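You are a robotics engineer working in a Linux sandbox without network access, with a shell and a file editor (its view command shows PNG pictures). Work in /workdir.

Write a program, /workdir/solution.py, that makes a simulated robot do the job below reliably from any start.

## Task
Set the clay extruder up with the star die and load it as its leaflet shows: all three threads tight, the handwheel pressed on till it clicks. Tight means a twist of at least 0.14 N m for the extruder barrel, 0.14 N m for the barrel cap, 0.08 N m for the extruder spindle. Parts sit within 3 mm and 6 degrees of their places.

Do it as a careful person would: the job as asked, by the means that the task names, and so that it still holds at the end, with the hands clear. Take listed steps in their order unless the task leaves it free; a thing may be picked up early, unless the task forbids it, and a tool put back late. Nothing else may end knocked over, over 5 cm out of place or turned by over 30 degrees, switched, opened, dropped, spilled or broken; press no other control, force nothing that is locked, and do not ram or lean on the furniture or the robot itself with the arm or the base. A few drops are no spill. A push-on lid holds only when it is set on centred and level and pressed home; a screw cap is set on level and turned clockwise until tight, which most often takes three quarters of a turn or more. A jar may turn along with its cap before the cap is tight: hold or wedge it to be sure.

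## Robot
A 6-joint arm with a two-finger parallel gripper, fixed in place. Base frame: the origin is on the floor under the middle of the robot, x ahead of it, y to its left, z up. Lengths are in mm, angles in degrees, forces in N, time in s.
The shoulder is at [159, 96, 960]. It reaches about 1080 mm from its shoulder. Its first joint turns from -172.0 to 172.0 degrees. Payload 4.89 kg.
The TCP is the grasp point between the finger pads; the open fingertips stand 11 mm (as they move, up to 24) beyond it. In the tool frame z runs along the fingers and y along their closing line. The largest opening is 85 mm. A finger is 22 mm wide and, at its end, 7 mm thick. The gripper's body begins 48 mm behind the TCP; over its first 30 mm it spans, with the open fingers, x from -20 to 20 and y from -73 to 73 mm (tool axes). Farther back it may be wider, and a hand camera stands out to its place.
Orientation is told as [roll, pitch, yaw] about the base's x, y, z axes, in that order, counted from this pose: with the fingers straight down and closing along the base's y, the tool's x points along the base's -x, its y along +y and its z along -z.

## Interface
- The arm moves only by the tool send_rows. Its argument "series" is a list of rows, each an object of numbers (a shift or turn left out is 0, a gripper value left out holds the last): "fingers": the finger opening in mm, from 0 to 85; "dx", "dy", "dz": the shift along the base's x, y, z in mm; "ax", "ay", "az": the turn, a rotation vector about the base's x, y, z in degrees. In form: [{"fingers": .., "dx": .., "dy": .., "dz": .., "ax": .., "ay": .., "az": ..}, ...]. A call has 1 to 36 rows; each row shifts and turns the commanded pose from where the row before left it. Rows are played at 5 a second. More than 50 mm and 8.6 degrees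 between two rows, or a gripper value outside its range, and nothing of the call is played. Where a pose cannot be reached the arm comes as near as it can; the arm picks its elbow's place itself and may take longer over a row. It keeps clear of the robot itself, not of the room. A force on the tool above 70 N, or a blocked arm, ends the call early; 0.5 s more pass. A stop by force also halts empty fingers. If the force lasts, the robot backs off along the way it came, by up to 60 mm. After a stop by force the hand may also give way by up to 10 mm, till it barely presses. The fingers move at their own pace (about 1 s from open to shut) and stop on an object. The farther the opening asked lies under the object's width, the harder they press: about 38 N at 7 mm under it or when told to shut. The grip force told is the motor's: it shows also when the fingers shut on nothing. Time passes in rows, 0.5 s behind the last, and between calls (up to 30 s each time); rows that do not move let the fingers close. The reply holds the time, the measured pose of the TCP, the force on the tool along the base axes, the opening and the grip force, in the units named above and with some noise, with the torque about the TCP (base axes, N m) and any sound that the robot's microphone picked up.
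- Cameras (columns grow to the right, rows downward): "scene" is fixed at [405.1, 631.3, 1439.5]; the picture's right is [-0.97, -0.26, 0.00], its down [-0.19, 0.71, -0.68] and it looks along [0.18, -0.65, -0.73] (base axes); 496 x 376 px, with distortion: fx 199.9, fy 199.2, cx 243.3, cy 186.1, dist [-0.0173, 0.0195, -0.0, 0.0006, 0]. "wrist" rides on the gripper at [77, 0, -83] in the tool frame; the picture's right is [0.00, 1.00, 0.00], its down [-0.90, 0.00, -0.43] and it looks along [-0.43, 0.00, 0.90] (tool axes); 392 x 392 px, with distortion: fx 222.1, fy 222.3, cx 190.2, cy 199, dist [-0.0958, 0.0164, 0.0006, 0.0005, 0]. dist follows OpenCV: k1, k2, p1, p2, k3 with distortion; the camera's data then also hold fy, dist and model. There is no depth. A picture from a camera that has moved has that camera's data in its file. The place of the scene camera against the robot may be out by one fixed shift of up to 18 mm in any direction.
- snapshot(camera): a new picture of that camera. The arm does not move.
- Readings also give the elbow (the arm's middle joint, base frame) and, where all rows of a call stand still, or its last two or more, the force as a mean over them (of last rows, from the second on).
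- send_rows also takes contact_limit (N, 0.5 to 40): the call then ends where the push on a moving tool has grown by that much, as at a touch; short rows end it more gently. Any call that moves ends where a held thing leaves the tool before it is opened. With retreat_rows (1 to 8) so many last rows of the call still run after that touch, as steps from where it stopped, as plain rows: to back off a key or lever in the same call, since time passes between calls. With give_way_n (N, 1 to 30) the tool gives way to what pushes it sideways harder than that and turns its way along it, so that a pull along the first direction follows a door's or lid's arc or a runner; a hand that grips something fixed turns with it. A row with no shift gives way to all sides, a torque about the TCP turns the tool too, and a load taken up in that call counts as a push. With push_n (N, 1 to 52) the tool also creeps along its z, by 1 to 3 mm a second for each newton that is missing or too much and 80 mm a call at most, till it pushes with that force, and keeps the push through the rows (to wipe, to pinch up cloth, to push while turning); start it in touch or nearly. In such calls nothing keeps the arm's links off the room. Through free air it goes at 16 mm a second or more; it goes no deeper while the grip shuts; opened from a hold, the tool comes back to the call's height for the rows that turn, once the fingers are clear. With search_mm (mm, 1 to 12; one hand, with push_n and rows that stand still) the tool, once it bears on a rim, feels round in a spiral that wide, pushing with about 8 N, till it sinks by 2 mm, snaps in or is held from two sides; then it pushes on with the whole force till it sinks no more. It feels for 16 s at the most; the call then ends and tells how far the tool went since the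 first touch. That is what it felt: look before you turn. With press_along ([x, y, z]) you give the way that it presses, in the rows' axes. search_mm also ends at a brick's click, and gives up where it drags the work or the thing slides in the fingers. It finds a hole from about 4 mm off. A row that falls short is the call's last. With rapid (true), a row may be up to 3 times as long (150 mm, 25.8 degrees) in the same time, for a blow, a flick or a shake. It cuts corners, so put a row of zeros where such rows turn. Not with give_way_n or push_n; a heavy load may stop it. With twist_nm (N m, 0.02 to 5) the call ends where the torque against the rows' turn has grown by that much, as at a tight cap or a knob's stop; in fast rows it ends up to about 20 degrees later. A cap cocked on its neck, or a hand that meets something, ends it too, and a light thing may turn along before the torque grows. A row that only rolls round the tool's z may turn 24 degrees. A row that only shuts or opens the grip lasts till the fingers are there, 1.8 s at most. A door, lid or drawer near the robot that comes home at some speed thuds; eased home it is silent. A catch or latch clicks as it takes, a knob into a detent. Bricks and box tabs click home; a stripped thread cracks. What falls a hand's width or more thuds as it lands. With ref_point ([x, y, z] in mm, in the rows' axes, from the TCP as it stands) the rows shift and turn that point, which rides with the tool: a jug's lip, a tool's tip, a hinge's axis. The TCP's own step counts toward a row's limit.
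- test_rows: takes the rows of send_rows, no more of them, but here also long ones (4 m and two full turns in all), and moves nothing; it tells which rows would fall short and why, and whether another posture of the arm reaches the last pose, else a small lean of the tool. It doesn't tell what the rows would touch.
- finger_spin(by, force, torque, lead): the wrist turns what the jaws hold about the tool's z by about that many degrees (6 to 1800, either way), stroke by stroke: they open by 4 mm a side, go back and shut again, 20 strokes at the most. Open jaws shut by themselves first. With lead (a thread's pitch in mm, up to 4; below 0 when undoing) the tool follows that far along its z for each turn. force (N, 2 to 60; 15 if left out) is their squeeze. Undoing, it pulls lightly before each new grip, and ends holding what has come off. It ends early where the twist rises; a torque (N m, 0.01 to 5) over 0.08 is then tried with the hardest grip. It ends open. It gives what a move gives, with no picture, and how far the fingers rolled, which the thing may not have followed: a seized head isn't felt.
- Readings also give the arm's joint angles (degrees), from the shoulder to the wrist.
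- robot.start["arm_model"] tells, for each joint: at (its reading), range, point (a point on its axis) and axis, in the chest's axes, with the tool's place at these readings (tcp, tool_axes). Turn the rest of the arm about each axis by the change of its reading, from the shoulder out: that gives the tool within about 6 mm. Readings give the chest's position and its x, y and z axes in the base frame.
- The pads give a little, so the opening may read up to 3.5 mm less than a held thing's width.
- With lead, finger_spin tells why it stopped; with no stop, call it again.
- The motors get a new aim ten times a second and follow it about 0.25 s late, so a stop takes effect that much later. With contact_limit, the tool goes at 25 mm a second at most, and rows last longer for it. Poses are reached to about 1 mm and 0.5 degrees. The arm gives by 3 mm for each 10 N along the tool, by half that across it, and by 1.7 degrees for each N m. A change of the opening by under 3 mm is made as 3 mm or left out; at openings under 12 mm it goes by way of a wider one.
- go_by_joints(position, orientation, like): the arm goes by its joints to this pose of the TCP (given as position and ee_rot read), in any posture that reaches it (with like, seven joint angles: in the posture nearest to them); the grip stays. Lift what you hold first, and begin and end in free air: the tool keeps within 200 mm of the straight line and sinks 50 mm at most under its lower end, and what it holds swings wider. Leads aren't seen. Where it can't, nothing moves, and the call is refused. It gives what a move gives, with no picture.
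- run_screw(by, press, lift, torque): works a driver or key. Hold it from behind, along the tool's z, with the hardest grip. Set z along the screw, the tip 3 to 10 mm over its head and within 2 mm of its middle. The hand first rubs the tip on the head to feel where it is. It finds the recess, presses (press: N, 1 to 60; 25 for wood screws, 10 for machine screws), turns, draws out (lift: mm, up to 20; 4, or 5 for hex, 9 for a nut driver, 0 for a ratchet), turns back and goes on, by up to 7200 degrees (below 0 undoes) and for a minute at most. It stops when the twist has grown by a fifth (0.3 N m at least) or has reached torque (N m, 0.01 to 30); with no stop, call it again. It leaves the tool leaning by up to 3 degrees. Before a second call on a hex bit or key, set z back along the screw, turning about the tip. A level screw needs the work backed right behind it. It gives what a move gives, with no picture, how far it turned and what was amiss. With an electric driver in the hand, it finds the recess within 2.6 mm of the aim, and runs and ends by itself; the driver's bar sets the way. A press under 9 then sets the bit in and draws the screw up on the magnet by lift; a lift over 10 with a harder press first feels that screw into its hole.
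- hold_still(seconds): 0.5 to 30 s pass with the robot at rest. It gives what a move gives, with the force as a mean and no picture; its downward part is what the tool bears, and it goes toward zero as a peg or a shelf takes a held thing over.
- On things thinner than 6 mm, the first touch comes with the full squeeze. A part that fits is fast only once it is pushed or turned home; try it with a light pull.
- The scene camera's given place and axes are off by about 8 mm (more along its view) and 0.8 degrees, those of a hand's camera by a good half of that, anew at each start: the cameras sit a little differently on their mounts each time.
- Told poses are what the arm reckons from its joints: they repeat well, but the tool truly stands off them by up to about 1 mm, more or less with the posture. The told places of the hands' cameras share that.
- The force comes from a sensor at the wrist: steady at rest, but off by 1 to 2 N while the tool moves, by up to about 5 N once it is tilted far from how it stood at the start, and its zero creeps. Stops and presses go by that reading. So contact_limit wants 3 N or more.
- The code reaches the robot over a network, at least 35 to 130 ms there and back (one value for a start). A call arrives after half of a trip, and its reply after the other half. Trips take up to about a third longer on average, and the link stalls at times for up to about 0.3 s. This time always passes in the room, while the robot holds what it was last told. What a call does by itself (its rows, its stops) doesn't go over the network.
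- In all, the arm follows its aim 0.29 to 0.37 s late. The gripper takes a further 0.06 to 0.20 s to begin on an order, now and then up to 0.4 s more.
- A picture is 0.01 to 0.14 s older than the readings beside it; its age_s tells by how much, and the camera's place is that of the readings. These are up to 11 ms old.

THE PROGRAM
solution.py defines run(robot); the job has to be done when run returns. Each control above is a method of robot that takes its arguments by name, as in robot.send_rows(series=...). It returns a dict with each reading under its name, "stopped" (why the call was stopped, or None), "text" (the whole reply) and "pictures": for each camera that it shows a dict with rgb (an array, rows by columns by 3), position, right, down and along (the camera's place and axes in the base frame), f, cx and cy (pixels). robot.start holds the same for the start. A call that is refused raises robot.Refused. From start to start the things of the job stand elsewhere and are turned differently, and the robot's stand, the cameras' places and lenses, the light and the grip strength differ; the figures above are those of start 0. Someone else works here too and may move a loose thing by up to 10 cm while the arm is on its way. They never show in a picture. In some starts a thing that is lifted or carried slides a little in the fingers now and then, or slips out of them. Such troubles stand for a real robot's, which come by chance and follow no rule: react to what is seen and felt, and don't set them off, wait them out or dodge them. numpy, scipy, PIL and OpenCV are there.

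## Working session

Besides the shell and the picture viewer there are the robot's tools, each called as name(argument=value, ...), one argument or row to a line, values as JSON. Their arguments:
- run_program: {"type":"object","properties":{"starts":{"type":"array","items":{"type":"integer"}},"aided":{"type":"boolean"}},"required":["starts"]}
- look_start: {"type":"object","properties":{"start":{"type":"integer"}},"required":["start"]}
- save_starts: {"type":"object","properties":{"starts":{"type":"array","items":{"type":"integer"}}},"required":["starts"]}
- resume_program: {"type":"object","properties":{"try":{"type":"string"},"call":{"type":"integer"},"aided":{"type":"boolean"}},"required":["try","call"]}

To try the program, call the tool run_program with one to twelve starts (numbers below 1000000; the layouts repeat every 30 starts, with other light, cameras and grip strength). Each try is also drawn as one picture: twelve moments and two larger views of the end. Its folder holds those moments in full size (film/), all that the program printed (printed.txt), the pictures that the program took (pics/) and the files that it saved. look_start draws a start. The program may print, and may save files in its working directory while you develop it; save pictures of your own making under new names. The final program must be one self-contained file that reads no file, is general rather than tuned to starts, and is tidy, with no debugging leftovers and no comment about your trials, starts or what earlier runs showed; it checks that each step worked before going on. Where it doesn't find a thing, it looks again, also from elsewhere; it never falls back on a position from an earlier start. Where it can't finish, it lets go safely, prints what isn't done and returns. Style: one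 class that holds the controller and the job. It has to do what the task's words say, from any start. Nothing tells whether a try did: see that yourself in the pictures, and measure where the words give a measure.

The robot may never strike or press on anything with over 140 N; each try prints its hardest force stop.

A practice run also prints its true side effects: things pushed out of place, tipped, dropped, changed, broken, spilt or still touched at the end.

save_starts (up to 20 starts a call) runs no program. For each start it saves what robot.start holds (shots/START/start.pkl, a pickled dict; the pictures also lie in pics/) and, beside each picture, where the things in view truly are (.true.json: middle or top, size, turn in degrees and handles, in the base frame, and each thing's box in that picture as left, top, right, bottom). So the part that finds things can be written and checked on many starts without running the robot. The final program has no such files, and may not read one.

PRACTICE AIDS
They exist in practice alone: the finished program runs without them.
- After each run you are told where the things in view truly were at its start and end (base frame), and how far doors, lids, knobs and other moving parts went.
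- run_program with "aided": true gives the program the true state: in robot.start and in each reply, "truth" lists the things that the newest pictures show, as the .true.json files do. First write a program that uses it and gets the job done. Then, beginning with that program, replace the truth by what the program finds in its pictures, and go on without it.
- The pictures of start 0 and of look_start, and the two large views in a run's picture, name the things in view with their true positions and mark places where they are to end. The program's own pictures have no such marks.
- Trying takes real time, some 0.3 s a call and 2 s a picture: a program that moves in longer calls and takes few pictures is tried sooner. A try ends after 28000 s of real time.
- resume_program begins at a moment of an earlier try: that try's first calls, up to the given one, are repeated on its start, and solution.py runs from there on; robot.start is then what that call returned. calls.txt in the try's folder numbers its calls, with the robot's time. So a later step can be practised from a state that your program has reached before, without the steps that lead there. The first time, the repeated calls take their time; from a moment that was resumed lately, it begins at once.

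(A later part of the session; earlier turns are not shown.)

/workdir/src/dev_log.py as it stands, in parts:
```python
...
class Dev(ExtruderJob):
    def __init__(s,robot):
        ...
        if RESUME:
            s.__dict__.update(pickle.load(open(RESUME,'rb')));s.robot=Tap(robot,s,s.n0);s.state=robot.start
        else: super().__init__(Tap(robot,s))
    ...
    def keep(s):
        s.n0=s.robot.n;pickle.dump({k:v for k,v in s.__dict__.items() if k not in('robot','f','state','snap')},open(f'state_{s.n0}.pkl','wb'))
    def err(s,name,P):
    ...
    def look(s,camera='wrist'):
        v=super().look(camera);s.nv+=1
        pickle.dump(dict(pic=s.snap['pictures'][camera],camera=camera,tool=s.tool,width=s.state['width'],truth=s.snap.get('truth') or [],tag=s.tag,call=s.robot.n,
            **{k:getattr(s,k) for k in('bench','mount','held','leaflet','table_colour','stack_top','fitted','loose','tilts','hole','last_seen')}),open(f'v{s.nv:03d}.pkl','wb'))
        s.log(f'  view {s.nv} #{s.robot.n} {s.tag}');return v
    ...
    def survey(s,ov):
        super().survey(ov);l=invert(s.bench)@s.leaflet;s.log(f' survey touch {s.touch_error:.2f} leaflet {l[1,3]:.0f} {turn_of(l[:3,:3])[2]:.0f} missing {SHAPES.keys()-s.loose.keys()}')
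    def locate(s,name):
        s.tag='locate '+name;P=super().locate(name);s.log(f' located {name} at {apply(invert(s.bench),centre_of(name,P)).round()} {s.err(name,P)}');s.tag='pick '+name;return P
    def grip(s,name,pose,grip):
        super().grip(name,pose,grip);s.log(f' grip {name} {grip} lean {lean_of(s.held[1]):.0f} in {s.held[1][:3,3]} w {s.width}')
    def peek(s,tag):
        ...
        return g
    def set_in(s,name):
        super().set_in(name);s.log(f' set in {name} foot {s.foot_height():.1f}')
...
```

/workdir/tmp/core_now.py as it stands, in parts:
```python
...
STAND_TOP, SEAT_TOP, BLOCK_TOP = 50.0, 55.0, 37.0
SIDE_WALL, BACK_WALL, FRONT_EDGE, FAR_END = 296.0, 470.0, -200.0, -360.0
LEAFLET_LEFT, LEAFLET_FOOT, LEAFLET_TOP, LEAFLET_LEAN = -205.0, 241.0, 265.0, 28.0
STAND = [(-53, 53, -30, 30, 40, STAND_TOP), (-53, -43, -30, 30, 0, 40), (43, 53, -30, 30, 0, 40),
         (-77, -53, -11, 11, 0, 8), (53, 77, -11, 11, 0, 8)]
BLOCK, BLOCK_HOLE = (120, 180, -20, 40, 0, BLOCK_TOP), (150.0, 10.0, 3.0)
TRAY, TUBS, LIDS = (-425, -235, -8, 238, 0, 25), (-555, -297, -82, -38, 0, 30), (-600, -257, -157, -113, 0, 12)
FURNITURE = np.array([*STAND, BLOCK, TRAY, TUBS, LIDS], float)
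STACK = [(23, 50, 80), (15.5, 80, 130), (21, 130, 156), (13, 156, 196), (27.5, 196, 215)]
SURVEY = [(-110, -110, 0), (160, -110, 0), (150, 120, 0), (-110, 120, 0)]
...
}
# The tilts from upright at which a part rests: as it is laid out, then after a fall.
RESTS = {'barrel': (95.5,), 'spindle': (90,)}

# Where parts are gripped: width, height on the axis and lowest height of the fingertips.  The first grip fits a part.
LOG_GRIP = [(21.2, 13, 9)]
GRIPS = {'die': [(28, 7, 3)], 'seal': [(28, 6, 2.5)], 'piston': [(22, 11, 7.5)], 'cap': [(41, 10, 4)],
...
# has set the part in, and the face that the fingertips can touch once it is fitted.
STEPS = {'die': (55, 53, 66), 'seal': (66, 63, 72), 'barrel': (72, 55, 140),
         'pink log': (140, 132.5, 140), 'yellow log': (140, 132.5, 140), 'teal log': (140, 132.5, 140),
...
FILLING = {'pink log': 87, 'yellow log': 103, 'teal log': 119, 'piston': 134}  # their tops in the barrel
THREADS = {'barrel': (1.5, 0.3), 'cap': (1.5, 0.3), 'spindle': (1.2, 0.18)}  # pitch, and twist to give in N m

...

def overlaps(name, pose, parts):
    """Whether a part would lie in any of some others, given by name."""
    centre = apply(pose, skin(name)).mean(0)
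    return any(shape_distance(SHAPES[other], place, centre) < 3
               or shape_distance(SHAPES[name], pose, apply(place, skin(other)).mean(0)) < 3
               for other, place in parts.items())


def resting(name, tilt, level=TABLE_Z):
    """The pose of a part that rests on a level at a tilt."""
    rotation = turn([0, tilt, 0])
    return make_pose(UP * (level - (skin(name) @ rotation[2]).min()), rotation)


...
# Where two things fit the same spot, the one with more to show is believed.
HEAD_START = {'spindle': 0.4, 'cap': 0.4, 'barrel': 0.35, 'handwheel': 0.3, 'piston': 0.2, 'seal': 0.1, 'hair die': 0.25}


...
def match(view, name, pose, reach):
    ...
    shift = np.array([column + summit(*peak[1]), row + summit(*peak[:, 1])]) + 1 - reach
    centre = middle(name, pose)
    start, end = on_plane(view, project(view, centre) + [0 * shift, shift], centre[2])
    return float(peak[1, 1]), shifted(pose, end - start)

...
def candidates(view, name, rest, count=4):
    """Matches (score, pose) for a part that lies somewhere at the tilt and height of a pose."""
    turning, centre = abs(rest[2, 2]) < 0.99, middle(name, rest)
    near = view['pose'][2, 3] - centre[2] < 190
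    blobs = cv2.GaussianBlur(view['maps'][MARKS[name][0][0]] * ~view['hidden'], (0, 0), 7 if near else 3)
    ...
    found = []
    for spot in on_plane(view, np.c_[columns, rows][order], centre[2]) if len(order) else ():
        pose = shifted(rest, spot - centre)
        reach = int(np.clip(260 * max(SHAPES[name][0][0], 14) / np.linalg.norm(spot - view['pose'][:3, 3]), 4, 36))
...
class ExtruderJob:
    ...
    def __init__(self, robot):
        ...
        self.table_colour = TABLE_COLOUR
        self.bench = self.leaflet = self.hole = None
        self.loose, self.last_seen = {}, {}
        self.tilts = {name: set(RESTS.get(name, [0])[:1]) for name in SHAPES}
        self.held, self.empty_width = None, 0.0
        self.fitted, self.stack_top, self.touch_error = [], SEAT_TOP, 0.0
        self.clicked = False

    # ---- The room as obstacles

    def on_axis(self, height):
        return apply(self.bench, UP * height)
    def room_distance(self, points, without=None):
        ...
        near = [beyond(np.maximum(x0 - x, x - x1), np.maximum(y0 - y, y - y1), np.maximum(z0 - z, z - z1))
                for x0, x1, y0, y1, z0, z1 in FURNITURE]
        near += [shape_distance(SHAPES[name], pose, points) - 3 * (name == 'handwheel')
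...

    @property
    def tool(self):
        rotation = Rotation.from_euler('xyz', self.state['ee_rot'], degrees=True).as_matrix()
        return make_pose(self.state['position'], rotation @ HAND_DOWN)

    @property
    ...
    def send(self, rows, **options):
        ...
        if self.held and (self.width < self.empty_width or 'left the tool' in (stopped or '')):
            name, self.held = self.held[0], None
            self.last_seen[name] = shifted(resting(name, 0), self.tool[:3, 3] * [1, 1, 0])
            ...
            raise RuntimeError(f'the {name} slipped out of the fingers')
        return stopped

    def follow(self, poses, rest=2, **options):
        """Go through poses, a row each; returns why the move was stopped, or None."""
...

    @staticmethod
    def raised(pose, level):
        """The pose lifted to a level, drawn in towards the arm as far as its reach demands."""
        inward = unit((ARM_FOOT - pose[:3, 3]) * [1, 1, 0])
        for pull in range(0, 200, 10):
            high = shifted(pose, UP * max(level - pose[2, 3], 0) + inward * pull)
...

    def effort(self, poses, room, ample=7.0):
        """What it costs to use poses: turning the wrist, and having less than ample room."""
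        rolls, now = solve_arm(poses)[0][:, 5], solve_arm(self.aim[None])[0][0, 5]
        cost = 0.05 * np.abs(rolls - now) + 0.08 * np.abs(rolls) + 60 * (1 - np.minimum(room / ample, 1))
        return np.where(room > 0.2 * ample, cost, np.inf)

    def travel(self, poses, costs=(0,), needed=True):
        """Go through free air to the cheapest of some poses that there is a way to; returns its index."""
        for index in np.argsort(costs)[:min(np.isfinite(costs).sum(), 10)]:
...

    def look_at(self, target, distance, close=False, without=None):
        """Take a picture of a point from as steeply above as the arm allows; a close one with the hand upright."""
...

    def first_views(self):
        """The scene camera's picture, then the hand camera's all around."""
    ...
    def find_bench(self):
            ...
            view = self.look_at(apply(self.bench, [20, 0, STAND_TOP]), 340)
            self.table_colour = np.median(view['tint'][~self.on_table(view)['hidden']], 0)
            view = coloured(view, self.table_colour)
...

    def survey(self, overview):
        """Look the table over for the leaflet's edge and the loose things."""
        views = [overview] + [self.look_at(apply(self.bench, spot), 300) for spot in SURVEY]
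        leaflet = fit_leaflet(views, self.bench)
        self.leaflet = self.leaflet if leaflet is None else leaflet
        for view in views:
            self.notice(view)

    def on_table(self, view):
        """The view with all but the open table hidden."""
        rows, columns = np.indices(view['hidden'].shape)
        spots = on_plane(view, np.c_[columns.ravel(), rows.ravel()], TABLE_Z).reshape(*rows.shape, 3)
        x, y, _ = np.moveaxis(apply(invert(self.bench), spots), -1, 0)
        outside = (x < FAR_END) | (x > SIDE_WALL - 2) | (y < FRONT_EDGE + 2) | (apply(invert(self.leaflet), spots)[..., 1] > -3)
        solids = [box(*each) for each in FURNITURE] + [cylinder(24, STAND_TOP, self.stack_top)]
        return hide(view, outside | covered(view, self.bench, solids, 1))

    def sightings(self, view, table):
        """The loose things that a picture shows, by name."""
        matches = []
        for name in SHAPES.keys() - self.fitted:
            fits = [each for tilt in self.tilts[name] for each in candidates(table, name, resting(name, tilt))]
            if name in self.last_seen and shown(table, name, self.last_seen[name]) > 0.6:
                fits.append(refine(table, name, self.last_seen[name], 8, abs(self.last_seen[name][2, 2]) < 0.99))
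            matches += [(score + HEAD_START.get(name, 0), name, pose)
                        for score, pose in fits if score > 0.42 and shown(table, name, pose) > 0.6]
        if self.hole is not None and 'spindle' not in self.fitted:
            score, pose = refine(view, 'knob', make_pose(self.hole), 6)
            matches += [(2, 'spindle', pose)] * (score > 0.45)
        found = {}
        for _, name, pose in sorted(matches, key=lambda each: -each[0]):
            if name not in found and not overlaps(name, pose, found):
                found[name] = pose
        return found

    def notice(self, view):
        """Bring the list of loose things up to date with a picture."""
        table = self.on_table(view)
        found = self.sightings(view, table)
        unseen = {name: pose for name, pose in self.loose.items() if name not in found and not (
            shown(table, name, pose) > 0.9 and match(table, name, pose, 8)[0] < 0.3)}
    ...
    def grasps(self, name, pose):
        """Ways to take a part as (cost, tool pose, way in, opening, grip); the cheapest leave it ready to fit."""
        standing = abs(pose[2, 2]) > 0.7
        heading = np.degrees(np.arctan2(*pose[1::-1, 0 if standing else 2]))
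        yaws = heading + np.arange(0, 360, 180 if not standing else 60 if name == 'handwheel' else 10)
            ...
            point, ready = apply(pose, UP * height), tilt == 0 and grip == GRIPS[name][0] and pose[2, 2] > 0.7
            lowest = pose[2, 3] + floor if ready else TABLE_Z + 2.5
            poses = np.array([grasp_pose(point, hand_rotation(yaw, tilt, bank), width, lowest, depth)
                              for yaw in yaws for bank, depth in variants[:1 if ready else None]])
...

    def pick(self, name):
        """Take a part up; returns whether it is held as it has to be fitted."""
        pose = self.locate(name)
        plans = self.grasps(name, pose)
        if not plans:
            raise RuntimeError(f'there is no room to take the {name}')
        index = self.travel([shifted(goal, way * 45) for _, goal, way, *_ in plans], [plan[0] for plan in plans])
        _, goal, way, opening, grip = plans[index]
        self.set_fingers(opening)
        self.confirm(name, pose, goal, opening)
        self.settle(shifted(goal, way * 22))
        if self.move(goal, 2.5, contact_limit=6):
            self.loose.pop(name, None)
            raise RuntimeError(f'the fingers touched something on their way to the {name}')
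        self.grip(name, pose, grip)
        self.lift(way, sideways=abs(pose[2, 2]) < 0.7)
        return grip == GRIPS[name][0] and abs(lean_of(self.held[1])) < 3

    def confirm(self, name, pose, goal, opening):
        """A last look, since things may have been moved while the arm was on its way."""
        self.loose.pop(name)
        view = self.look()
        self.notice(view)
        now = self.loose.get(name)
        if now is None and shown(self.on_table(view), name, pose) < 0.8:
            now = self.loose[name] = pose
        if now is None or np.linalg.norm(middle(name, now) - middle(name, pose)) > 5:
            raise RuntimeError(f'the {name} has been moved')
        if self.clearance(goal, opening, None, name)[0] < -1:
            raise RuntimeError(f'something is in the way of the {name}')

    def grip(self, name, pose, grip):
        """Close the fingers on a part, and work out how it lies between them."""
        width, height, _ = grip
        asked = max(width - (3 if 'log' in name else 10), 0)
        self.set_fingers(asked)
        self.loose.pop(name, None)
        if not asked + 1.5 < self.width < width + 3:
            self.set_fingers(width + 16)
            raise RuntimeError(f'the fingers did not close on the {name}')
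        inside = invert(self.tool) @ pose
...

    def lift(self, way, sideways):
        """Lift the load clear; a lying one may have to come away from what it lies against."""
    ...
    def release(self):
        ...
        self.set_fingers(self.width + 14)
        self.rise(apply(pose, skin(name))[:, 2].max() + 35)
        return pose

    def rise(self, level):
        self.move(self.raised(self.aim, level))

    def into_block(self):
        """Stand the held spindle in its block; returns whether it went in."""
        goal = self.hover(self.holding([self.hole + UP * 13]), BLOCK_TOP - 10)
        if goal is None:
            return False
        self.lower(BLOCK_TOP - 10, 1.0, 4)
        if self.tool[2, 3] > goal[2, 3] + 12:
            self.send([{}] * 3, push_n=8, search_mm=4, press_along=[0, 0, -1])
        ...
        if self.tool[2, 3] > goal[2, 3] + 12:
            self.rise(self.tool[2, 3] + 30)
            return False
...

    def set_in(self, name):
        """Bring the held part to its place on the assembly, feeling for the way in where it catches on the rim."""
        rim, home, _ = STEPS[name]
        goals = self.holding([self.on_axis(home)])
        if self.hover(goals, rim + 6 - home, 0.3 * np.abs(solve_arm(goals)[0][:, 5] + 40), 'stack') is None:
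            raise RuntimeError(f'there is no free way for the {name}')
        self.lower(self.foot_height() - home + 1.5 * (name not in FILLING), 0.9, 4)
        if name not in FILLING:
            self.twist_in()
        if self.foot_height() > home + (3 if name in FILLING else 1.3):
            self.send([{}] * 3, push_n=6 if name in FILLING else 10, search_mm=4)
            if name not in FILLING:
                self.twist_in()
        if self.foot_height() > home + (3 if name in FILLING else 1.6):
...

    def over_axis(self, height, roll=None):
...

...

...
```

```bash
cd /workdir && cp -r src /workdir/tmp/src_025 && cat > tmp/ed1.py <<'EOF'
import sys;sys.path.insert(0,'/workdir/tmp')
from sub import *
# ---- head
sub(H,"""SIDE_WALL, BACK_WALL, FRONT_EDGE, FAR_END = 296.0, 470.0, -200.0, -360.0
""","""SIDE_WALL, BACK_WALL = 296.0, 470.0
TABLE = (-360, SIDE_WALL, -200, BACK_WALL, -30, 0)
""")
sub(H,"""FURNITURE = np.array([*STAND, BLOCK, TRAY, TUBS, LIDS], float)
""","")
between(H,"# The tilts from upright","\n# Where parts are gripped","""# The tilts from upright at which a part rests: first as it is laid out, then as it may after a fall.
RESTS = dict.fromkeys(SHAPES, (0, 90)) | dict.fromkeys(('die', 'cap', 'handwheel'), (0, 90, 180)) | {
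    'barrel': (95.5, 0, 180), 'spindle': (90, 77)}
""")
sub(H,"STEPS = {'die': (55, 53, 66),","STEPS = {'die': (55, 53, 65.7),")
sub(H,"""THREADS = {""","""SLACK = 1.1  # how far the face of a fitted part may be off
THREADS = {""")
sub(H,"""def overlaps(name, pose, parts):
    \"\"\"Whether a part would lie in any of some others, given by name.\"\"\"
    centre = apply(pose, skin(name)).mean(0)
    return any(shape_distance(SHAPES[other], place, centre) < 3
               or shape_distance(SHAPES[name], pose, apply(place, skin(other)).mean(0)) < 3
               for other, place in parts.items())
""","""def centre(name, pose):
    return apply(pose, skin(name).mean(0))


def overlaps(name, pose, parts):
    \"\"\"Whether a part would lie in any of some others, given by name.\"\"\"
    return any(shape_distance(SHAPES[other], place, centre(name, pose)) < 3
               or shape_distance(SHAPES[name], pose, centre(other, place)) < 3 for other, place in parts.items())


def level_of(name, pose):
    \"\"\"The height over the table of what a part lies on.\"\"\"
    lowest = apply(pose, skin(name))[:, 2].min() - TABLE_Z
    return min((0, BLOCK_TOP, STAND_TOP), key=lambda level: abs(level - lowest))
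""")
sub(H,"""def resting(name, tilt, level=TABLE_Z):
    \"\"\"The pose of a part that rests on a level at a tilt.\"\"\"
    rotation = turn([0, tilt, 0])
    return make_pose(UP * (level - (skin(name) @ rotation[2]).min()), rotation)
""","""def resting(name, tilt, level=0):
    \"\"\"The pose of a part that rests at a tilt, at a height over the table.\"\"\"
    rotation = turn([0, tilt, 0])
    return make_pose(UP * (TABLE_Z + level - (skin(name) @ rotation[2]).min()), rotation)


def lies(pose):
    return abs(pose[2, 2]) < 0.7
""")
# ---- vision
sub(V,"""HEAD_START = {'spindle': 0.4, 'cap': 0.4, 'barrel': 0.35, 'handwheel': 0.3, 'piston': 0.2, 'seal': 0.1, 'hair die': 0.25}
""","""HEAD_START = {'spindle': 0.5, 'cap': 0.5, 'barrel': 0.5, 'handwheel': 0.3, 'piston': 0.2, 'hair die': 0.2, 'seal': 0.1}
FAINT, CLEAR, SURE = 0.33, 0.45, 0.55  # scores of matches
""")
sub(V,"""    'knob':""","""    'block': [('wood', [box(-30, 30, -30, 30, -BLOCK_TOP, 0)], [])],
    'knob':""")
s=open(V).read()
s=s.replace("""    centre = middle(name, pose)
    start, end = on_plane(view, project(view, centre) + [0 * shift, shift], centre[2])""","""    spot = middle(name, pose)
    start, end = on_plane(view, project(view, spot) + [0 * shift, shift], spot[2])""")
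s=s.replace("""        centre = middle(name, pose)
        scores = [match(view, name, spun(pose, side * step, centre), 4)[0] for side in (-1, 1)]
        score, pose = match(view, name, spun(pose, step * summit(scores[0], score, scores[1]), centre), 4)""","""        pivot = middle(name, pose)
        scores = [match(view, name, spun(pose, side * step, pivot), 4)[0] for side in (-1, 1)]
        score, pose = match(view, name, spun(pose, step * summit(scores[0], score, scores[1]), pivot), 4)""")
s=s.replace("""    turning, centre = abs(rest[2, 2]) < 0.99, middle(name, rest)
    near = view['pose'][2, 3] - centre[2] < 190""","""    turning, pivot = lies(rest), middle(name, rest)
    near = view['pose'][2, 3] - pivot[2] < 190""")
s=s.replace("""[order], centre[2]) if len(order) else ():
        pose = shifted(rest, spot - centre)""","""[order], pivot[2]) if len(order) else ():
        pose = shifted(rest, spot - pivot)""")
open(V,'w').write(s)
# ---- motion
between(Mo,"        self.bench = self.leaflet","\n    # ---- The room","""        self.bench = self.leaflet = self.hole = None
        self.block = np.array(BLOCK, float)
        self.loose, self.scores, self.last_seen = {}, {}, {}
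        self.upset = set()  # parts that may no longer rest as they were laid out
        self.held, self.empty_width = None, 0.0  # the load as (name, pose in the tool)
        self.placed = None  # a part that was let go at the assembly and is not checked yet
        self.fitted, self.stack_top, self.touch_error = [], SEAT_TOP, 0.0
        self.clicked = False
        self.retries, self.chance = 0, np.random.default_rng(0)
""")
sub(Mo,"""    def on_axis(self, height):""","""    @property
    def furniture(self):
        return [*STAND, self.block, TRAY, TUBS, LIDS]

    def on_axis(self, height):""")
sub(Mo,"z0, z1 in FURNITURE]","z0, z1 in self.furniture]")
between(Mo,"            name, self.held = self.held[0], None","        return stopped\n\n    def follow","""            name, place = self.held[0], centre(self.held[0], self.tool @ self.held[1])
            self.held, self.last_seen[name] = None, shifted(resting(name, 0), place * [1, 1, 0])
            self.upset.add(name)
            if np.linalg.norm((place - self.on_axis(0))[:2]) < 50:
                self.placed = name
            raise RuntimeError(f'the {name} slipped out of the fingers')
""")
sub(Mo,"""    @staticmethod
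    def swing(""","""    def rise(self, level):
        \"\"\"Go up till the fingertips are at a level, or a little over it.\"\"\"
        goal = self.raised(self.aim, level + tip_reach(self.width) + 6)
        for _ in range(3):
            if self.tool[2, 3] < goal[2, 3] - 6:
                self.move(goal)
                self.aim = self.tool

    @staticmethod
    def swing(""")
between(Mo,"    def effort(","    def travel(","""    def effort(self, poses, room, ample=7.0):
        \"\"\"What it costs to use poses: turning the wrist, and having less than ample room.  Retries vary it.\"\"\"
        rolls, now = solve_arm(poses)[0][:, 5], solve_arm(self.aim[None])[0][0, 5]
        cost = 0.05 * np.abs(rolls - now) + 0.08 * np.abs(rolls) + 60 * (1 - np.minimum(room / ample, 1))
        cost += self.chance.uniform(0, 8 * min(self.retries, 3), len(poses))
        return np.where(room > 0.2 * ample, cost, np.inf)

""")
# ---- looking
between(L,"    def look_at(","    def first_views","""    def look_at(self, target, distance, close=False, without=None, side=UP):
        \"\"\"Take a picture of a point from a side, as nearly as the arm allows; a close one past the fingers.\"\"\"
        offset = apply(self.mount, unit(np.array([0, -0.47 if close else -0.15, 1])) * distance)
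        rotations = [hand_rotation(yaw, tilt) for tilt in range(-20, 41, 10) for yaw in range(0, 360, 15)]
        poses = np.array([make_pose(target - rotation @ offset, rotation) for rotation in rotations])
        eyes = (poses @ self.mount)[:, :3, 3]
        costs = self.effort(poses, self.clearance(poses, self.width), 25)
        costs += 2 * np.degrees(np.arccos(np.minimum(unit(eyes - target) @ side, 1)))
        self.travel(poses, costs + 100 * (1 - self.in_sight(eyes, target + ring(20, 0, 6), without)))
        return self.look()

""")
sub(L,"~self.on_table(view)['hidden']","~self.open_top(view, TABLE)['hidden']")
between(L,"    def survey(",None,"""    def survey(self, overview):
        \"\"\"Look the table over for the leaflet's edge and the loose things.\"\"\"
        views = [overview] + [self.look_at(apply(self.bench, spot), 300) for spot in SURVEY]
        leaflet = fit_leaflet(views, self.bench)
        self.leaflet = self.leaflet if leaflet is None else leaflet
        for view in views:
            self.notice(view)

    def open_top(self, view, support):
        \"\"\"The view with all hidden but the open top of the table, the stand or the block.\"\"\"
        x0, x1, y0, y1, _, level = support
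        rows, columns = np.indices(view['hidden'].shape)
        spots = on_plane(view, np.c_[columns.ravel(), rows.ravel()], TABLE_Z + level).reshape(*rows.shape, 3)
        x, y, _ = np.moveaxis(apply(invert(self.bench), spots), -1, 0)
        outside = np.maximum.reduce([x0 - x, x - x1, y0 - y, y - y1]) > (15 if level else -2)
        outside |= apply(invert(self.leaflet), spots)[..., 1] > -3
        solids = [box(*each) for each in self.furniture if each[5] > level] + [cylinder(24, STAND_TOP, self.stack_top)]
        return hide(view, outside | covered(view, self.bench, solids, 1))

    def open_tops(self, view):
        return {support[5]: self.open_top(view, support) for support in (TABLE, self.block, STAND[0])}

    def sightings(self, tops, name):
        \"\"\"Matches (score, pose) for a thing on the open tops of a picture.\"\"\"
        rests = itertools.product(RESTS[name], tops) if name in self.upset else [(RESTS[name][0], 0)]
        fits = [each for tilt, level in rests for each in candidates(tops[level], name, resting(name, tilt, level))]
        if name in self.last_seen:
            pose = self.last_seen[name]
            fits.append(refine(tops[level_of(name, pose)], name, pose, 8, lies(pose)))
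        return [(score, pose) for score, pose in fits if score > FAINT and shown(tops[level_of(name, pose)], name, pose) > 0.5]

    def notice(self, view):
        \"\"\"Bring the list of loose things up to date: what a picture shows vies with what it does not refute.\"\"\"
        tops = self.open_tops(view)
        matches = [(score, name, pose) for name in SHAPES if name not in self.fitted
                   for score, pose in self.sightings(tops, name)]
        for name, pose in self.loose.items():
            top = tops[level_of(name, pose)]
            if shown(top, name, pose) < 0.85 or match(top, name, pose, 8)[0] > 0.25:
                matches.append((self.scores[name], name, pose))
        if self.hole is not None and 'spindle' not in self.fitted:
            score, pose = refine(view, 'knob', make_pose(self.hole), 6)
            matches += [(2, 'spindle', pose)] * (score > CLEAR)
        self.loose = {}
        for score, name, pose in sorted(matches, key=lambda each: -each[0] - HEAD_START.get(each[1], 0)):
            if name not in self.loose and not overlaps(name, pose, self.loose):
                self.remember(name, pose, score)

    def remember(self, name, pose, score=SURE):
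        self.loose[name] = self.last_seen[name] = pose
        self.scores[name] = min(score, SURE)

    def examine(self, name):
        \"\"\"Look at a part from close by; returns its pose, or None if it is not where it was thought to be.

        One that may rest in several ways is also looked at from three sides: only the right pose fits them all.
        \"\"\"
        before = self.loose[name]
        points = apply(before, skin(name))
        top = np.r_[points.mean(0)[:2], points[:, 2].max()]
        distance = 170 if np.ptp(points[:, :2], axis=0).max() > 60 else 120
        view = self.look_at(top, distance, True, name)
        self.loose.pop(name)
        self.notice(view)
        pose = self.loose.get(name)
        if pose is None or np.linalg.norm(centre(name, pose) - centre(name, before)) > 15:
            return None
        if name in self.upset and (name != 'spindle' or lies(pose)):
            views = [view] + [self.look_at(centre(name, pose), 170, True, name, side) for side in unit(ring(0.7, 1, 3))]
            tops = [self.open_tops(each) for each in views]
            guesses = [pose] + [guess for each in tops for _, guess in self.sightings(each, name)]
            guesses += [spun(guess, 180, middle(name, guess)) for guess in guesses if lies(guess)]
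            pose = max(guesses, key=lambda guess: sum(match(each[level_of(name, guess)], name, guess, 2)[0] for each in tops))
            self.remember(name, pose)
        return with_balls(view, pose) if name == 'handwheel' and not lies(pose) else pose

    def locate(self, name):
        \"\"\"Find a part and fix its pose.  A faint match counts only once the whole table was looked over.\"\"\"
        spots = [(apply(self.bench, spot), 300) for spot in SURVEY]
        spots += [(spot, 210) for spot in apply(self.bench, grid((-200, -60, 80, 220), (-110, 10, 130), 0))]
        if name in self.last_seen:
            spots.insert(0, (np.r_[centre(name, self.last_seen[name])[:2], TABLE_Z], 300))
        for count, (spot, distance) in enumerate(spots):
            for _ in range(3):
                if name in self.loose and (self.scores[name] > CLEAR and self.retries < 3 or count > len(SURVEY)):
                    pose = self.examine(name)
                    if pose is not None:
                        return pose
            self.notice(self.look_at(spot, distance))
        self.upset.add(name)
        raise RuntimeError(f'the {name} is nowhere to be seen')

    def find_hole(self):
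        \"\"\"Fix the place of the spindle block, which is loose, and of its hole.\"\"\"
        for distance in (120, 160, 200):
            mouth = make_pose(apply(self.bench, [self.block[:2].mean(), self.block[2:4].mean(), BLOCK_TOP]))
            score, found = refine(self.look_at(mouth[:3, 3], distance, True), 'hole', mouth, 14)
            if score < 0.4:
                found = refine(self.look_at(mouth[:3, 3], 300), 'block', make_pose(mouth[:3, 3], self.bench[:3, :3]), 90)[1]
            self.block[:4] += np.repeat((found - mouth)[:3, 3] @ self.bench[:3, :2], 2)
            if score >= 0.4:
                self.hole = found[:3, 3] - UP * HOLE_DEPTH
                return
        raise RuntimeError('the hole in the spindle block cannot be made out')

""")
sub(H,"BLOCK, BLOCK_HOLE = (120, 180, -20, 40, 0, BLOCK_TOP), (150.0, 10.0, 3.0)","BLOCK, HOLE_DEPTH = (120, 180, -20, 40, 0, BLOCK_TOP), 34.0")
# ---- handling
sub(Ha,"        standing = abs(pose[2, 2]) > 0.7\n","        standing = not lies(pose)\n")
sub(Ha,"if ready else TABLE_Z + 2.5\n","if ready else TABLE_Z + level_of(name, pose) + 2.5\n")
between(Ha,"    def pick(","    def lift(","""    def pick(self, name):
        \"\"\"Take a part up, or at least get it out of a corner; returns whether it is held as it has to be fitted.\"\"\"
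        pose = self.locate(name)
        if name == 'spindle' and lies(pose):
            self.find_hole()
        plans = self.grasps(name, pose) if self.retries % 4 < 3 or not self.touched else []
        index = self.travel([shifted(goal, way * 45) for _, goal, way, *_ in plans], [plan[0] for plan in plans], False)
        if index is None:
            self.nudge(name, pose)
            return False
        _, goal, way, opening, grip = plans[index]
        self.set_fingers(opening)
        self.confirm(name, pose, goal, opening)
        self.settle(shifted(goal, way * 22))
        self.loose.pop(name)
        if self.move(goal, 2.5, contact_limit=6):
            self.upset.add(name)
            raise RuntimeError(f'the fingers touched something on their way to the {name}')
        self.grip(name, pose, grip)
        self.lift(way, lies(pose))
        return grip == GRIPS[name][0] and abs(lean_of(self.held[1])) < 3

    def nudge(self, name, pose):
        \"\"\"Draw a part that cannot be gripped towards more room, with the fingertips on top of it.\"\"\"
        points = apply(pose, skin(name))
        top = points[points[:, 2] > points[:, 2].max() - 1].mean(0)
        way = max(ring(28, 0, 16), key=lambda each: np.sum(
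            [np.log(np.clip(self.room_distance(points + each * share + UP, name), 0.1, 60)) for share in (0.3, 1)]))
        heading = np.degrees(np.arctan2(way[1], way[0]))
        leans = list(itertools.product((0, 180, 90, 270), (0, 15, -15, 30, -30), (0, 15, -15, 30, -30)))
        rotations = [hand_rotation(heading + yaw, tilt, bank) for yaw, tilt, bank in leans]
        poses = np.array([make_pose(top - way / 4 * lies(pose) - each[:, 2] * tip_reach(0), each) for each in rotations])
        room = np.min([self.clearance(shifted(poses, shift), 0, None, name) for shift in (UP * 2, way, UP * 25)], 0)
        self.set_fingers(0)
        self.travel(shifted(poses, UP * 25), self.effort(poses, room) + np.abs(leans) % 180 @ [0.2, 1, 1])
        self.loose.pop(name)
        self.upset.add(name)
        self.lower(30, 1.2, 3)
        self.follow(line(self.aim, shifted(self.aim, way), 2.0), push_n=4, press_along=[0, 0, -1])
        self.rise(top[2] + 20)

    def confirm(self, name, pose, goal, opening):
        \"\"\"A last look, since things may have been moved while the arm was on its way.\"\"\"
        self.remember(name, pose, FAINT)
        self.notice(self.look())
        now = self.loose.get(name)
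        if now is None or np.linalg.norm(middle(name, now) - middle(name, pose)) > (12 if name in self.upset else 5):
            raise RuntimeError(f'the {name} has been moved')
        if self.clearance(goal, opening, None, name)[0] < -1:
            raise RuntimeError(f'something is in the way of the {name}')

    def grip(self, name, pose, grip):
        \"\"\"Close the fingers on a part, and work out how it lies between them.\"\"\"
        width, height, _ = grip
        asked = max(width - (3 if 'log' in name else 10), 0)
        self.set_fingers(asked)
        if not max(asked + 1.5, width - 3) < self.width < width + (9 if name == 'handwheel' else 3):
            self.upset.add(name)
            self.set_fingers(width + 16)
            raise RuntimeError(f'the fingers did not close on the {name}')
        inside = invert(self.tool) @ pose
        rotation = turn([0, 180 + lean_of(inside), 0])
        self.held = name, make_pose(apply(inside, UP * height) * [1, 0, 1] - rotation[:, 2] * height, rotation)
        self.empty_width = (asked + self.width) / 2

""")
sub(Ha," if self.retries % 4 < 3 or not self.touched else []"," if self.retries != 5 else []")
between(Ha,"        self.rise(apply(pose, skin(name))","    def into_block","""        self.rise(apply(pose, skin(name))[:, 2].max() + 12)
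        return pose

""")
between(Ha,"            self.rise(self.tool[2, 3] + 30)",None,"""            self.rise(self.tool[2, 3] + 10)
            return False
        self.release()
        self.remember('spindle', make_pose(self.hole))
        return True

    def onto_table(self, tilt):
        \"\"\"Set the held part down on a free spot with its axis at a tilt; returns whether the arm could.\"\"\"
        name, inside = self.held
        spots = apply(self.bench, grid(range(-220, 240, 20), range(-140, 170, 20), 0))
        costs = (0.1 * np.abs(np.linalg.norm((spots - ARM_FOOT)[:, :2], axis=1) - 620)
                 + 0.04 * np.linalg.norm(spots - self.aim[:3, 3], axis=1) - np.minimum(self.room_distance(spots + UP * 5), 80))
        best = np.argsort(costs)[:24:2]
        rest = resting(name, tilt)[2, 3]
        goals = self.holding(spots[best] + UP * (rest - TABLE_Z), tilt)
        goals[:, :2, 3] -= (goals @ inside)[:, :2, 2] * SHAPES[name][-1][2] / 2
        spheres = hand_spheres(self.width)
        short = max(TABLE_Z + 2.5 - (apply(goals[0], spheres[:, :3])[:, 2] - spheres[:, 3]).min(), 0)
        if short > 14 or self.hover(shifted(goals, UP * short), 10, np.repeat(costs[best], len(goals) // len(best))) is None:
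            return False
        self.lower(11 if short else 16, 1.0, 4)
        pose = self.release()
        self.remember(name, shifted(make_pose(pose[:3, 3], hand_rotation(0) @ HAND_DOWN @ pose[:3, :3]), UP * (rest - pose[2, 3])))
        self.upset.add(name)
        return True

    def put_down(self):
        \"\"\"Set the held part down, upright if the grip allows, else as near to that as it rests.\"\"\"
        name, lean = self.held[0], lean_of(self.held[1])
        if self.into_block() if name == 'spindle' else self.onto_table(0):
            return
        if not any(self.onto_table(np.copysign(tilt, lean)) for tilt in RESTS[name] if tilt):
            self.lower(self.aim[2, 3] - TABLE_Z, 3.0, 4)
            self.upset.add(name)
            self.last_seen[name] = self.release()

    def fetch(self, name):
        \"\"\"End up holding a part upright from above, putting it down to take it anew as often as that needs.\"\"\"
        for _ in range(6):
            if self.pick(name):
                return
            if self.held:
                self.put_down()
        raise RuntimeError(f'the {name} could not be taken from above')

""")
sub(Ha,"shifted(make_pose(pose[:3, 3], hand_rotation(0) @ HAND_DOWN @ pose[:3, :3]), UP * (rest - pose[2, 3]))","shifted(pose, UP * (rest - pose[2, 3]))")
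# ---- job
between(J,"    def set_in(","    def over_axis","""    def set_in(self, name):
        \"\"\"Bring the held part down onto the assembly.\"\"\"
        rim, home, _ = STEPS[name]
        goals = self.holding([self.on_axis(home)])
        if self.hover(goals, rim + 6 - home, 0.3 * np.abs(solve_arm(goals)[0][:, 5] + 40), 'stack') is None:
            raise RuntimeError(f'there is no free way for the {name}')
        self.lower(self.foot_height() - home + 1.5 * (name not in FILLING), 0.9, 4)

    def seat(self, name):
        \"\"\"Work the held part into its place, feeling for the way in where it catches on the rim.\"\"\"
        highest = STEPS[name][1] + (3 if name in FILLING else 1.3)
        if name not in FILLING:
            self.twist_in()
        if self.foot_height() > highest:
            self.send([{}] * 3, push_n=6 if name in FILLING else 10, search_mm=4)
            if name not in FILLING:
                self.twist_in()
        if self.foot_height() > highest + 0.3:
            raise RuntimeError(f'the {name} does not go in')

    def take_again(self, name, excess):
        \"\"\"Grip a part that stands that much too high on the assembly, each time from another side.\"\"\"
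        width, height, floor = grip = GRIPS[name][0]
        foot = STEPS[name][2] + excess - max(end for radius, _, end in SHAPES[name] if radius > 6)
        rotation = self.over_axis(foot, -85 + 90 * (self.retries % 2))[:3, :3]
        goal = grasp_pose(self.on_axis(foot + height), rotation, width, TABLE_Z + foot + floor, 17)
        self.set_fingers(width + 24)
        self.settle(shifted(goal, UP * (self.aim - goal)[2, 3]))
        self.lower((self.aim - goal)[2, 3], 2.5, 6)
        self.grip(name, make_pose(self.on_axis(foot)), grip)

""")
between(J,"    def feel(","    def wrench","""    def feel(self, height):
        \"\"\"Touch the assembly's top with the fingertips; returns how far it stands over a height.\"\"\"
        goal = self.over_axis(height + self.touch_error + tip_reach(12))
        self.travel([shifted(goal, UP * max(TABLE_Z + self.stack_top + 42 - goal[2, 3], 18))])
        self.set_fingers(12)
        self.lower((self.aim - goal)[2, 3] + 4, 1.0, 4)
        self.send([{}] * 4, push_n=6)
        return self.tool[2, 3] - goal[2, 3]

""")
between(J,"    def press_home(",None,"""    def press_home(self):
        \"\"\"With the fingertips on the handwheel, press harder and harder till it clicks.\"\"\"
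        for force in (12, 22, 32, 42, 52):
            if not self.clicked:
                self.send([{}] * 8, push_n=force)
        self.rise(self.tool[2, 3])

    def in_barrel(self, name):
        \"\"\"Whether a look down the barrel shows that part on top.\"\"\"
        for distance in (115, 140):
            view = self.look_at(self.on_axis(self.stack_top + 2), distance, True)
            if sample(view['maps'][MARKS[name][0][0]], project(view, self.on_axis(FILLING[name]) + ring(4, 0))).mean() > 0.4:
                return True
        return False

    def inspect(self, name):
        \"\"\"How far a part stands too high on the assembly, or None if it is not there.\"\"\"
        excess = self.feel(STEPS[name][2])
        if name == 'handwheel' and abs(excess) < 3.5 and not self.clicked:
            self.press_home()
            excess = self.feel(STEPS[name][2])
        self.rise(max(self.tool[2, 3] - 10, TABLE_Z + self.stack_top + 12))
        missing = excess < SLACK and not self.in_barrel(name) if name in FILLING else excess < -2.5
        return None if missing else excess

    def outline_stack(self, name, excess=0.0):
        \"\"\"Let the assembly's outline reach up to a part on it.\"\"\"
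        _, home, face = STEPS[name]
        self.stack_top = max(face + excess, 0 if name in FILLING else home + SHAPES[name][-1][2])

    def resume(self, name):
        \"\"\"After a mishap at the assembly: how far the part stands too high on it, or None if it fell off.\"\"\"
        self.outline_stack(name, 15)
        excess = self.inspect(name)
        if excess is None:
            self.placed, self.stack_top = None, SEAT_TOP
            self.upset.add(name)
            if self.fitted:
                below = self.fitted[-1]
                self.outline_stack(below)
                if below in ('die', 'seal') and abs(self.inspect(below) or 0) > SLACK:
                    self.placed = self.fitted.pop()
                    raise RuntimeError(f'the {below} has been knocked out of place')
        return excess

    def fit_next(self):
        \"\"\"The next step of the leaflet, checked.\"\"\"
        name, tight = list(STEPS)[len(self.fitted)], True
        excess = self.resume(name) if self.placed == name else None
        if excess is None:
            self.fetch(name)
            self.clicked = False
            self.set_in(name)
        elif name in THREADS or excess > (3.5 if name == 'handwheel' else SLACK):
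            self.take_again(name, excess)
        if self.held:
            if excess is None or excess > SLACK:
                self.seat(name)
            self.placed = name
            if name in THREADS:
                tight = self.tighten(name)
            else:
                self.release()
            self.outline_stack(name)
            self.rise(TABLE_Z + self.stack_top + 12)
            excess = self.inspect(name)
        if excess is None or abs(excess) > SLACK or not tight or name == 'handwheel' and not self.clicked:
            raise RuntimeError(f'the {name} does not sit right')
        self.outline_stack(name)
        self.fitted.append(name)

    # ---- The job

    def recover(self):
        \"\"\"After a mishap: get clear, and put down what is still held unless its thread holds it back.\"\"\"
        if self.held and self.move(shifted(self.aim, UP * 18), 1.5, contact_limit=20):
            self.placed = self.held[0]
            self.lower(18, 1.5, 20)
            self.release()
        self.rise(min(self.tool[2, 3] + 20, TABLE_Z + 270))
        if self.held:
            self.put_down()

    def prepare(self):
        overview = self.find_bench()
        self.calibrate(overview)
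        self.touch_error += self.feel(SEAT_TOP + 1)
        self.rise(TABLE_Z + SEAT_TOP + 20)
        self.set_fingers(70)
        self.survey(overview)

    def attempt(self, step):
        \"\"\"Try a step till it works; returns whether it did.\"\"\"
        for self.retries in range(8):
            try:
                if self.retries:
                    self.recover()
                step()
                return True
            except (RuntimeError, self.robot.Refused) as trouble:
                print(f'Trouble: {trouble}.')
        return False

    def withdraw(self):
        \"\"\"Let go of anything still held and take the hand clear.\"\"\"
        self.recover()
        self.rise(TABLE_Z + 280)

    def run(self):
        going = self.attempt(self.prepare)
        for _ in range(2 * len(STEPS)):
            going = going and len(self.fitted) < len(STEPS) and self.attempt(self.fit_next)
        self.attempt(self.withdraw)
        left = [name for name in STEPS if name not in self.fitted]
        print('Not done: fitting the ' + ', the '.join(left) + '.' if left else 'The extruder is set up and loaded.')


def run(robot):
    ExtruderJob(robot).run()
""")
sub(J,"""                if below in ('die', 'seal') and abs(self.inspect(below) or 0) > SLACK:
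""","""                if below in ('die', 'seal') and not self.in_place(self.inspect(below)):
""")
sub(J,"excess is None or abs(excess) > SLACK or not tight","not self.in_place(excess) or not tight")
sub(J,"""    def outline_stack(""","""    @staticmethod
    def in_place(excess):
        return excess is not None and abs(excess) <= SLACK

    def outline_stack(""")
EOF
python tmp/ed1.py && grep -n "tilts\|on_table\|BLOCK_HOLE\|FURNITURE\|FRONT_EDGE\|FAR_END" src/[0-9]*.py
```

```text
src/00_head.py:49:# The tilts from upright at which a part rests: first as it is laid out, then as it may after a fall.
```

```bash
cd /workdir && cat > tmp/ed2.py <<'EOF'
import sys;sys.path.insert(0,'/workdir/tmp')
from sub import *
D='src/dev_log.py'
sub(D,"'loose','tilts','hole','last_seen')","'loose','upset','scores','block','hole','last_seen')")
between(D,"    def set_in(s,name):","    def feel(","""    def seat(s,name):
        try: super().seat(name)
        finally:
            if s.held: s.log(f' set in {name} foot {s.foot_height():.1f}')
    def nudge(s,name,pose):
        s.log(f' nudge {name}',2);super().nudge(name,pose)
    def in_barrel(s,name):
        s.tag='in_barrel '+name;r=super().in_barrel(name)
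        s.log(f" in_barrel {name} {sample(s.last['maps'][MARKS[name][0][0]], project(s.last, s.on_axis(FILLING[name]) + ring(4, 0))).mean():.2f}");return r
""")
sub(D,"v=super().look(camera);s.nv+=1","v=s.last=super().look(camera);s.nv+=1")
sub(D,"('robot','f','state','snap')","('robot','f','state','snap','last')")
between(D,"    def attempt(","def run(robot)","""    def attempt(s,step):
        def tried():
            a=(list(STEPS)+[''])[len(s.fitted)]
            s.keep();s.log(f'== {step.__name__} {a} #{s.robot.n} t{s.state["time_s"]:.0f} real {time.time()-s.t0:.0f}')
            try: step()
            except (RuntimeError,s.robot.Refused) as e:
                s.log(f'!! #{s.robot.n} {a} {e}');raise
        return super().attempt(tried)
    def run(s):
        if not RESUME: return super().run()
        while len(s.fitted)<len(STEPS) and s.attempt(s.fit_next): pass
        s.attempt(s.withdraw);print('fitted',s.fitted)
""")
sub(D,"""        super().survey(ov);l=""","""        super().survey(ov)
        s.tag='leaflet'
        try: s.look_at(apply(s.leaflet,[0,65,125]),290,side=unit(s.leaflet[:3,:3]@[0,-1,.9]))
        except RuntimeError: pass
        l=""")
sub(D,"s.log(f' located {name} at {apply(invert(s.bench),centre_of(name,P)).round()} {s.err(name,P)}')","s.log(f' located {name} at {apply(invert(s.bench),centre_of(name,P)).round()} {s.err(name,P)} tilt {np.degrees(np.arccos(P[2,2])):.0f} score {s.scores[name]:.2f}')")
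sub(D,"""            s.__dict__.update(pickle""","""            super().__init__(robot) if 'wrist' in robot.start.get('pictures',{}) else s.__dict__.update(block=np.array(BLOCK,float),scores=dict.fromkeys(SHAPES,SURE),upset=set(),placed=None,retries=0,chance=np.random.default_rng(0))
            s.scores=dict.fromkeys(SHAPES,SURE)
            s.__dict__.update(pickle""")
R='tmp/r1.py'
sub(R,"'loose','tilts','hole'): setattr(j,k,d[k])","'loose','hole','upset','scores','block','last_seen'):\n        if k in d: setattr(j,k,d[k])\n    if 'scores' not in d: j.scores=dict.fromkeys(S.SHAPES,S.SURE);j.upset={k for k,t in d['tilts'].items() if len(t)>1}")
sub(R,"t=j.on_table(v);im=big(v,sc);t0=time.time();F=j.sightings(v,t)","T=j.open_tops(v);t=T[0];im=big(v,sc);t0=time.time();j.notice(v);F={k:P for k,P in j.loose.items() if S.shown(v,k,P)>.3}")
sub(R,"{S.match(t,k,P,3)[0]:.2f}","{S.match(T[S.level_of(k,P)],k,P,3)[0]:.2f}")
sub('tmp/r2.py',"j.on_table(v)","j.open_top(v,S.TABLE)")
sub('tmp/r2.py',"j.tilts[name]","S.RESTS[name]")
sub('tmp/st.py',".replace('fit','')",".replace('fit_next','')")
sub('tmp/st.py',"        if 'search_mm' in l","        m=re.match(r' in_barrel (.*) (\\S+)',l)\n        if m: F['in '+m[1]].append(float(m[2]))\n        m=re.match(r' grip (.*) \\((.*?),.* w (\\S+)',l)\n        if m: F['w '+m[1]+m[2]].append(float(m[3]))\n        if 'search_mm' in l")
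EOF
python tmp/ed2.py && grep -n "view\|!!\|located" runs/025_start33/log.txt | sed -n 25,45p; grep -n "view\|!!\|located" runs/025_start46/log.txt | sed -n 18,30p;  grep -n "view\|!!\|located" runs/025_start32/log.txt | sed -n 22,34p
```

```text
111:  view 22 #88 pick barrel
118:  view 23 #94 lifted barrel
122:  view 24 #97 hover barrel
128:  view 25 #102 locate barrel
131:  view 26 #104 locate barrel
133:  view 27 #106 locate barrel
136:  view 28 #108 locate barrel
138:  view 29 #110 locate barrel
141:  view 30 #112 locate barrel
144:  view 31 #114 locate barrel
147:  view 32 #116 locate barrel
150:  view 33 #118 locate barrel
153:  view 34 #120 locate barrel
156:  view 35 #122 locate barrel
159:  view 36 #124 locate barrel
162:  view 37 #126 locate barrel
165:  view 38 #128 locate barrel
167:  view 39 #130 locate barrel
170:  view 40 #132 locate barrel
173:  view 41 #134 locate barrel
176:  view 42 #136 locate barrel
76:  view 17 #61 locate seal
77: located seal at [181.  93.   4.] err[-0.8  0.2  0.5] ang0
80:  view 18 #64 pick seal
87:  view 19 #70 lifted seal
93:  view 20 #75 hover seal
111:  view 21 #89 locate barrel
114:  view 22 #91 locate barrel
117:  view 23 #93 locate barrel
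120:  view 24 #95 locate barrel
122:  view 25 #97 locate barrel
125:  view 26 #99 locate barrel
128:  view 27 #101 locate barrel
131:  view 28 #103 locate barrel
87:  view 20 #71 hover seal
105:  view 21 #85 locate barrel
106: located barrel at [ 31. 174.  21.] err[-0.1 -0.1  0.9] ang1
109:  view 22 #88 pick barrel
115:  view 23 #93 lifted barrel
118:!! #94 ('barrel',) the barrel slipped out of the fingers
122:  view 24 #97 locate barrel
125:  view 25 #99 locate barrel
128:  view 26 #101 locate barrel
131:  view 27 #103 locate barrel
134:  view 28 #105 locate barrel
137:  view 29 #107 locate barrel
140:  view 30 #109 locate barrel
```

```bash
cd /workdir/tmp && OMP_NUM_THREADS=1 python r1.py 1.25 3 025_start33:25 025_start41:25 025_start46:21 025_start46:22 025_start32:24 025_start32:25
```

```text
(no output)
```

View /workdir/tmp/a.png

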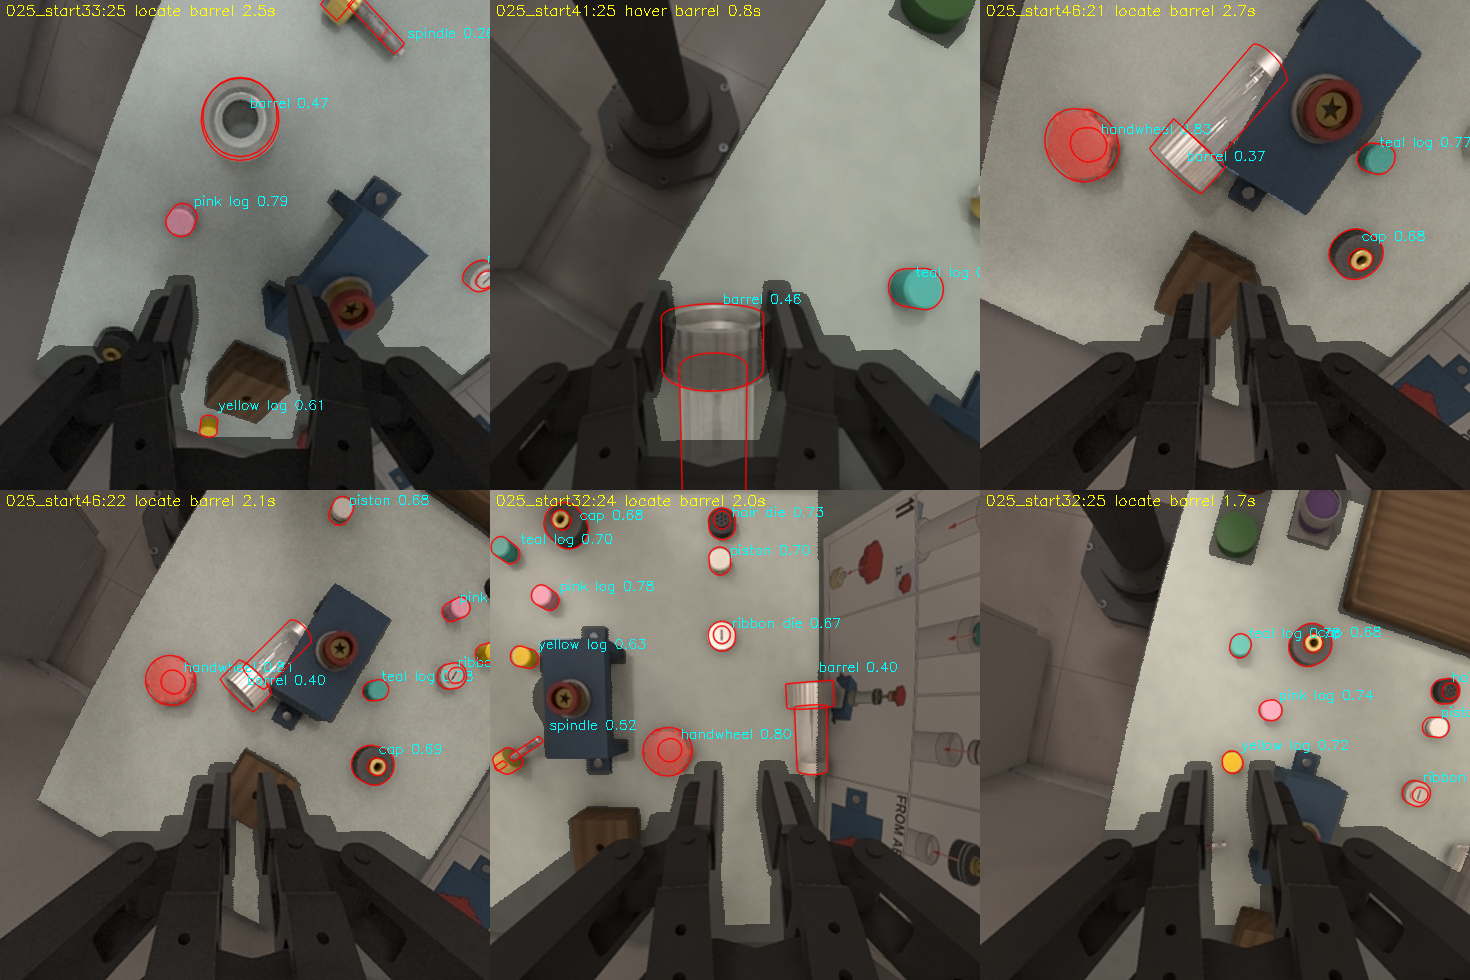

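```bash
cd /workdir/tmp && OMP_NUM_THREADS=1 python r2.py barrel grey,edge 025_start46:21 025_start46:22 025_start33:25; python - <<'EOF'
import sys;sys.path.insert(0,'/workdir/tmp')
from r1 import *
j,v,d=replay('025_start46',21);print(j.table_colour)
t=v['tint']-j.table_colour
for p in [(170,125),(195,85),(215,70),(100,60),(140,200),(60,180),(330,170),(160,30)]: print(p,t[p[1]-3:p[1]+4,p[0]-3:p[0]+4].mean((0,1)).round(3),v['light'][p[1],p[0]].round(2),v['rgb'][p[1],p[0]])
EOF
```

```text
025_start46:21 true 0.08 shown 0.73 [(95.5, 0.38, np.float64(1.5)), (95.5, 0.3, np.float64(175.9)), (95.5, 0.38, np.float64(1.5)), (95.5, 0.3, np.float64(176.0)), (0, 0.38, np.float64(33.3)), (0, 0.39, np.float64(33.6)), (0, 0.27, np.float64(147.4)), (0, 0.27, np.float64(147.4)), (180, 0.29, np.float64(31.0))]
025_start46:22 true 0.11 shown 0.71 [(95.5, 0.4, np.float64(3.5)), (95.5, 0.34, np.float64(177.3)), (95.5, 0.26, np.float64(197.2)), (95.5, 0.26, np.float64(5.4)), (0, 0.53, np.float64(42.3)), (0, 0.38, np.float64(153.8)), (180, 0.46, np.float64(42.7)), (180, 0.28, np.float64(132.7))]
025_start33:25 true 0.47 shown 1.0 [(0, 0.47, np.float64(1.5)), (0, 0.47, np.float64(1.6)), (0, 0.47, np.float64(1.6)), (0, 0.46, np.float64(1.5)), (180, 0.29, np.float64(8.4)), (180, 0.29, np.float64(8.4))]
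[ 0.04 -0.12]
(170, 125) [0.09 0.02] 5.01 [170. 153. 139.]
(195, 85) [0.03 0.05] 4.8 [123. 117. 108.]
(215, 70) [0.03 0.05] 4.91 [169. 161. 153.]
(100, 60) [-0.    0.01] 4.82 [129. 124. 111.]
(140, 200) [ 0.   -0.01] 4.58 [100.  98.  85.]
(60, 180) [-0.01 -0.  ] 4.77 [121. 119. 104.]
(330, 170) [-0.01 -0.01] 4.77 [122. 119. 105.]
(160, 30) [-0.01  0.01] 4.87 [135. 130. 117.]
```

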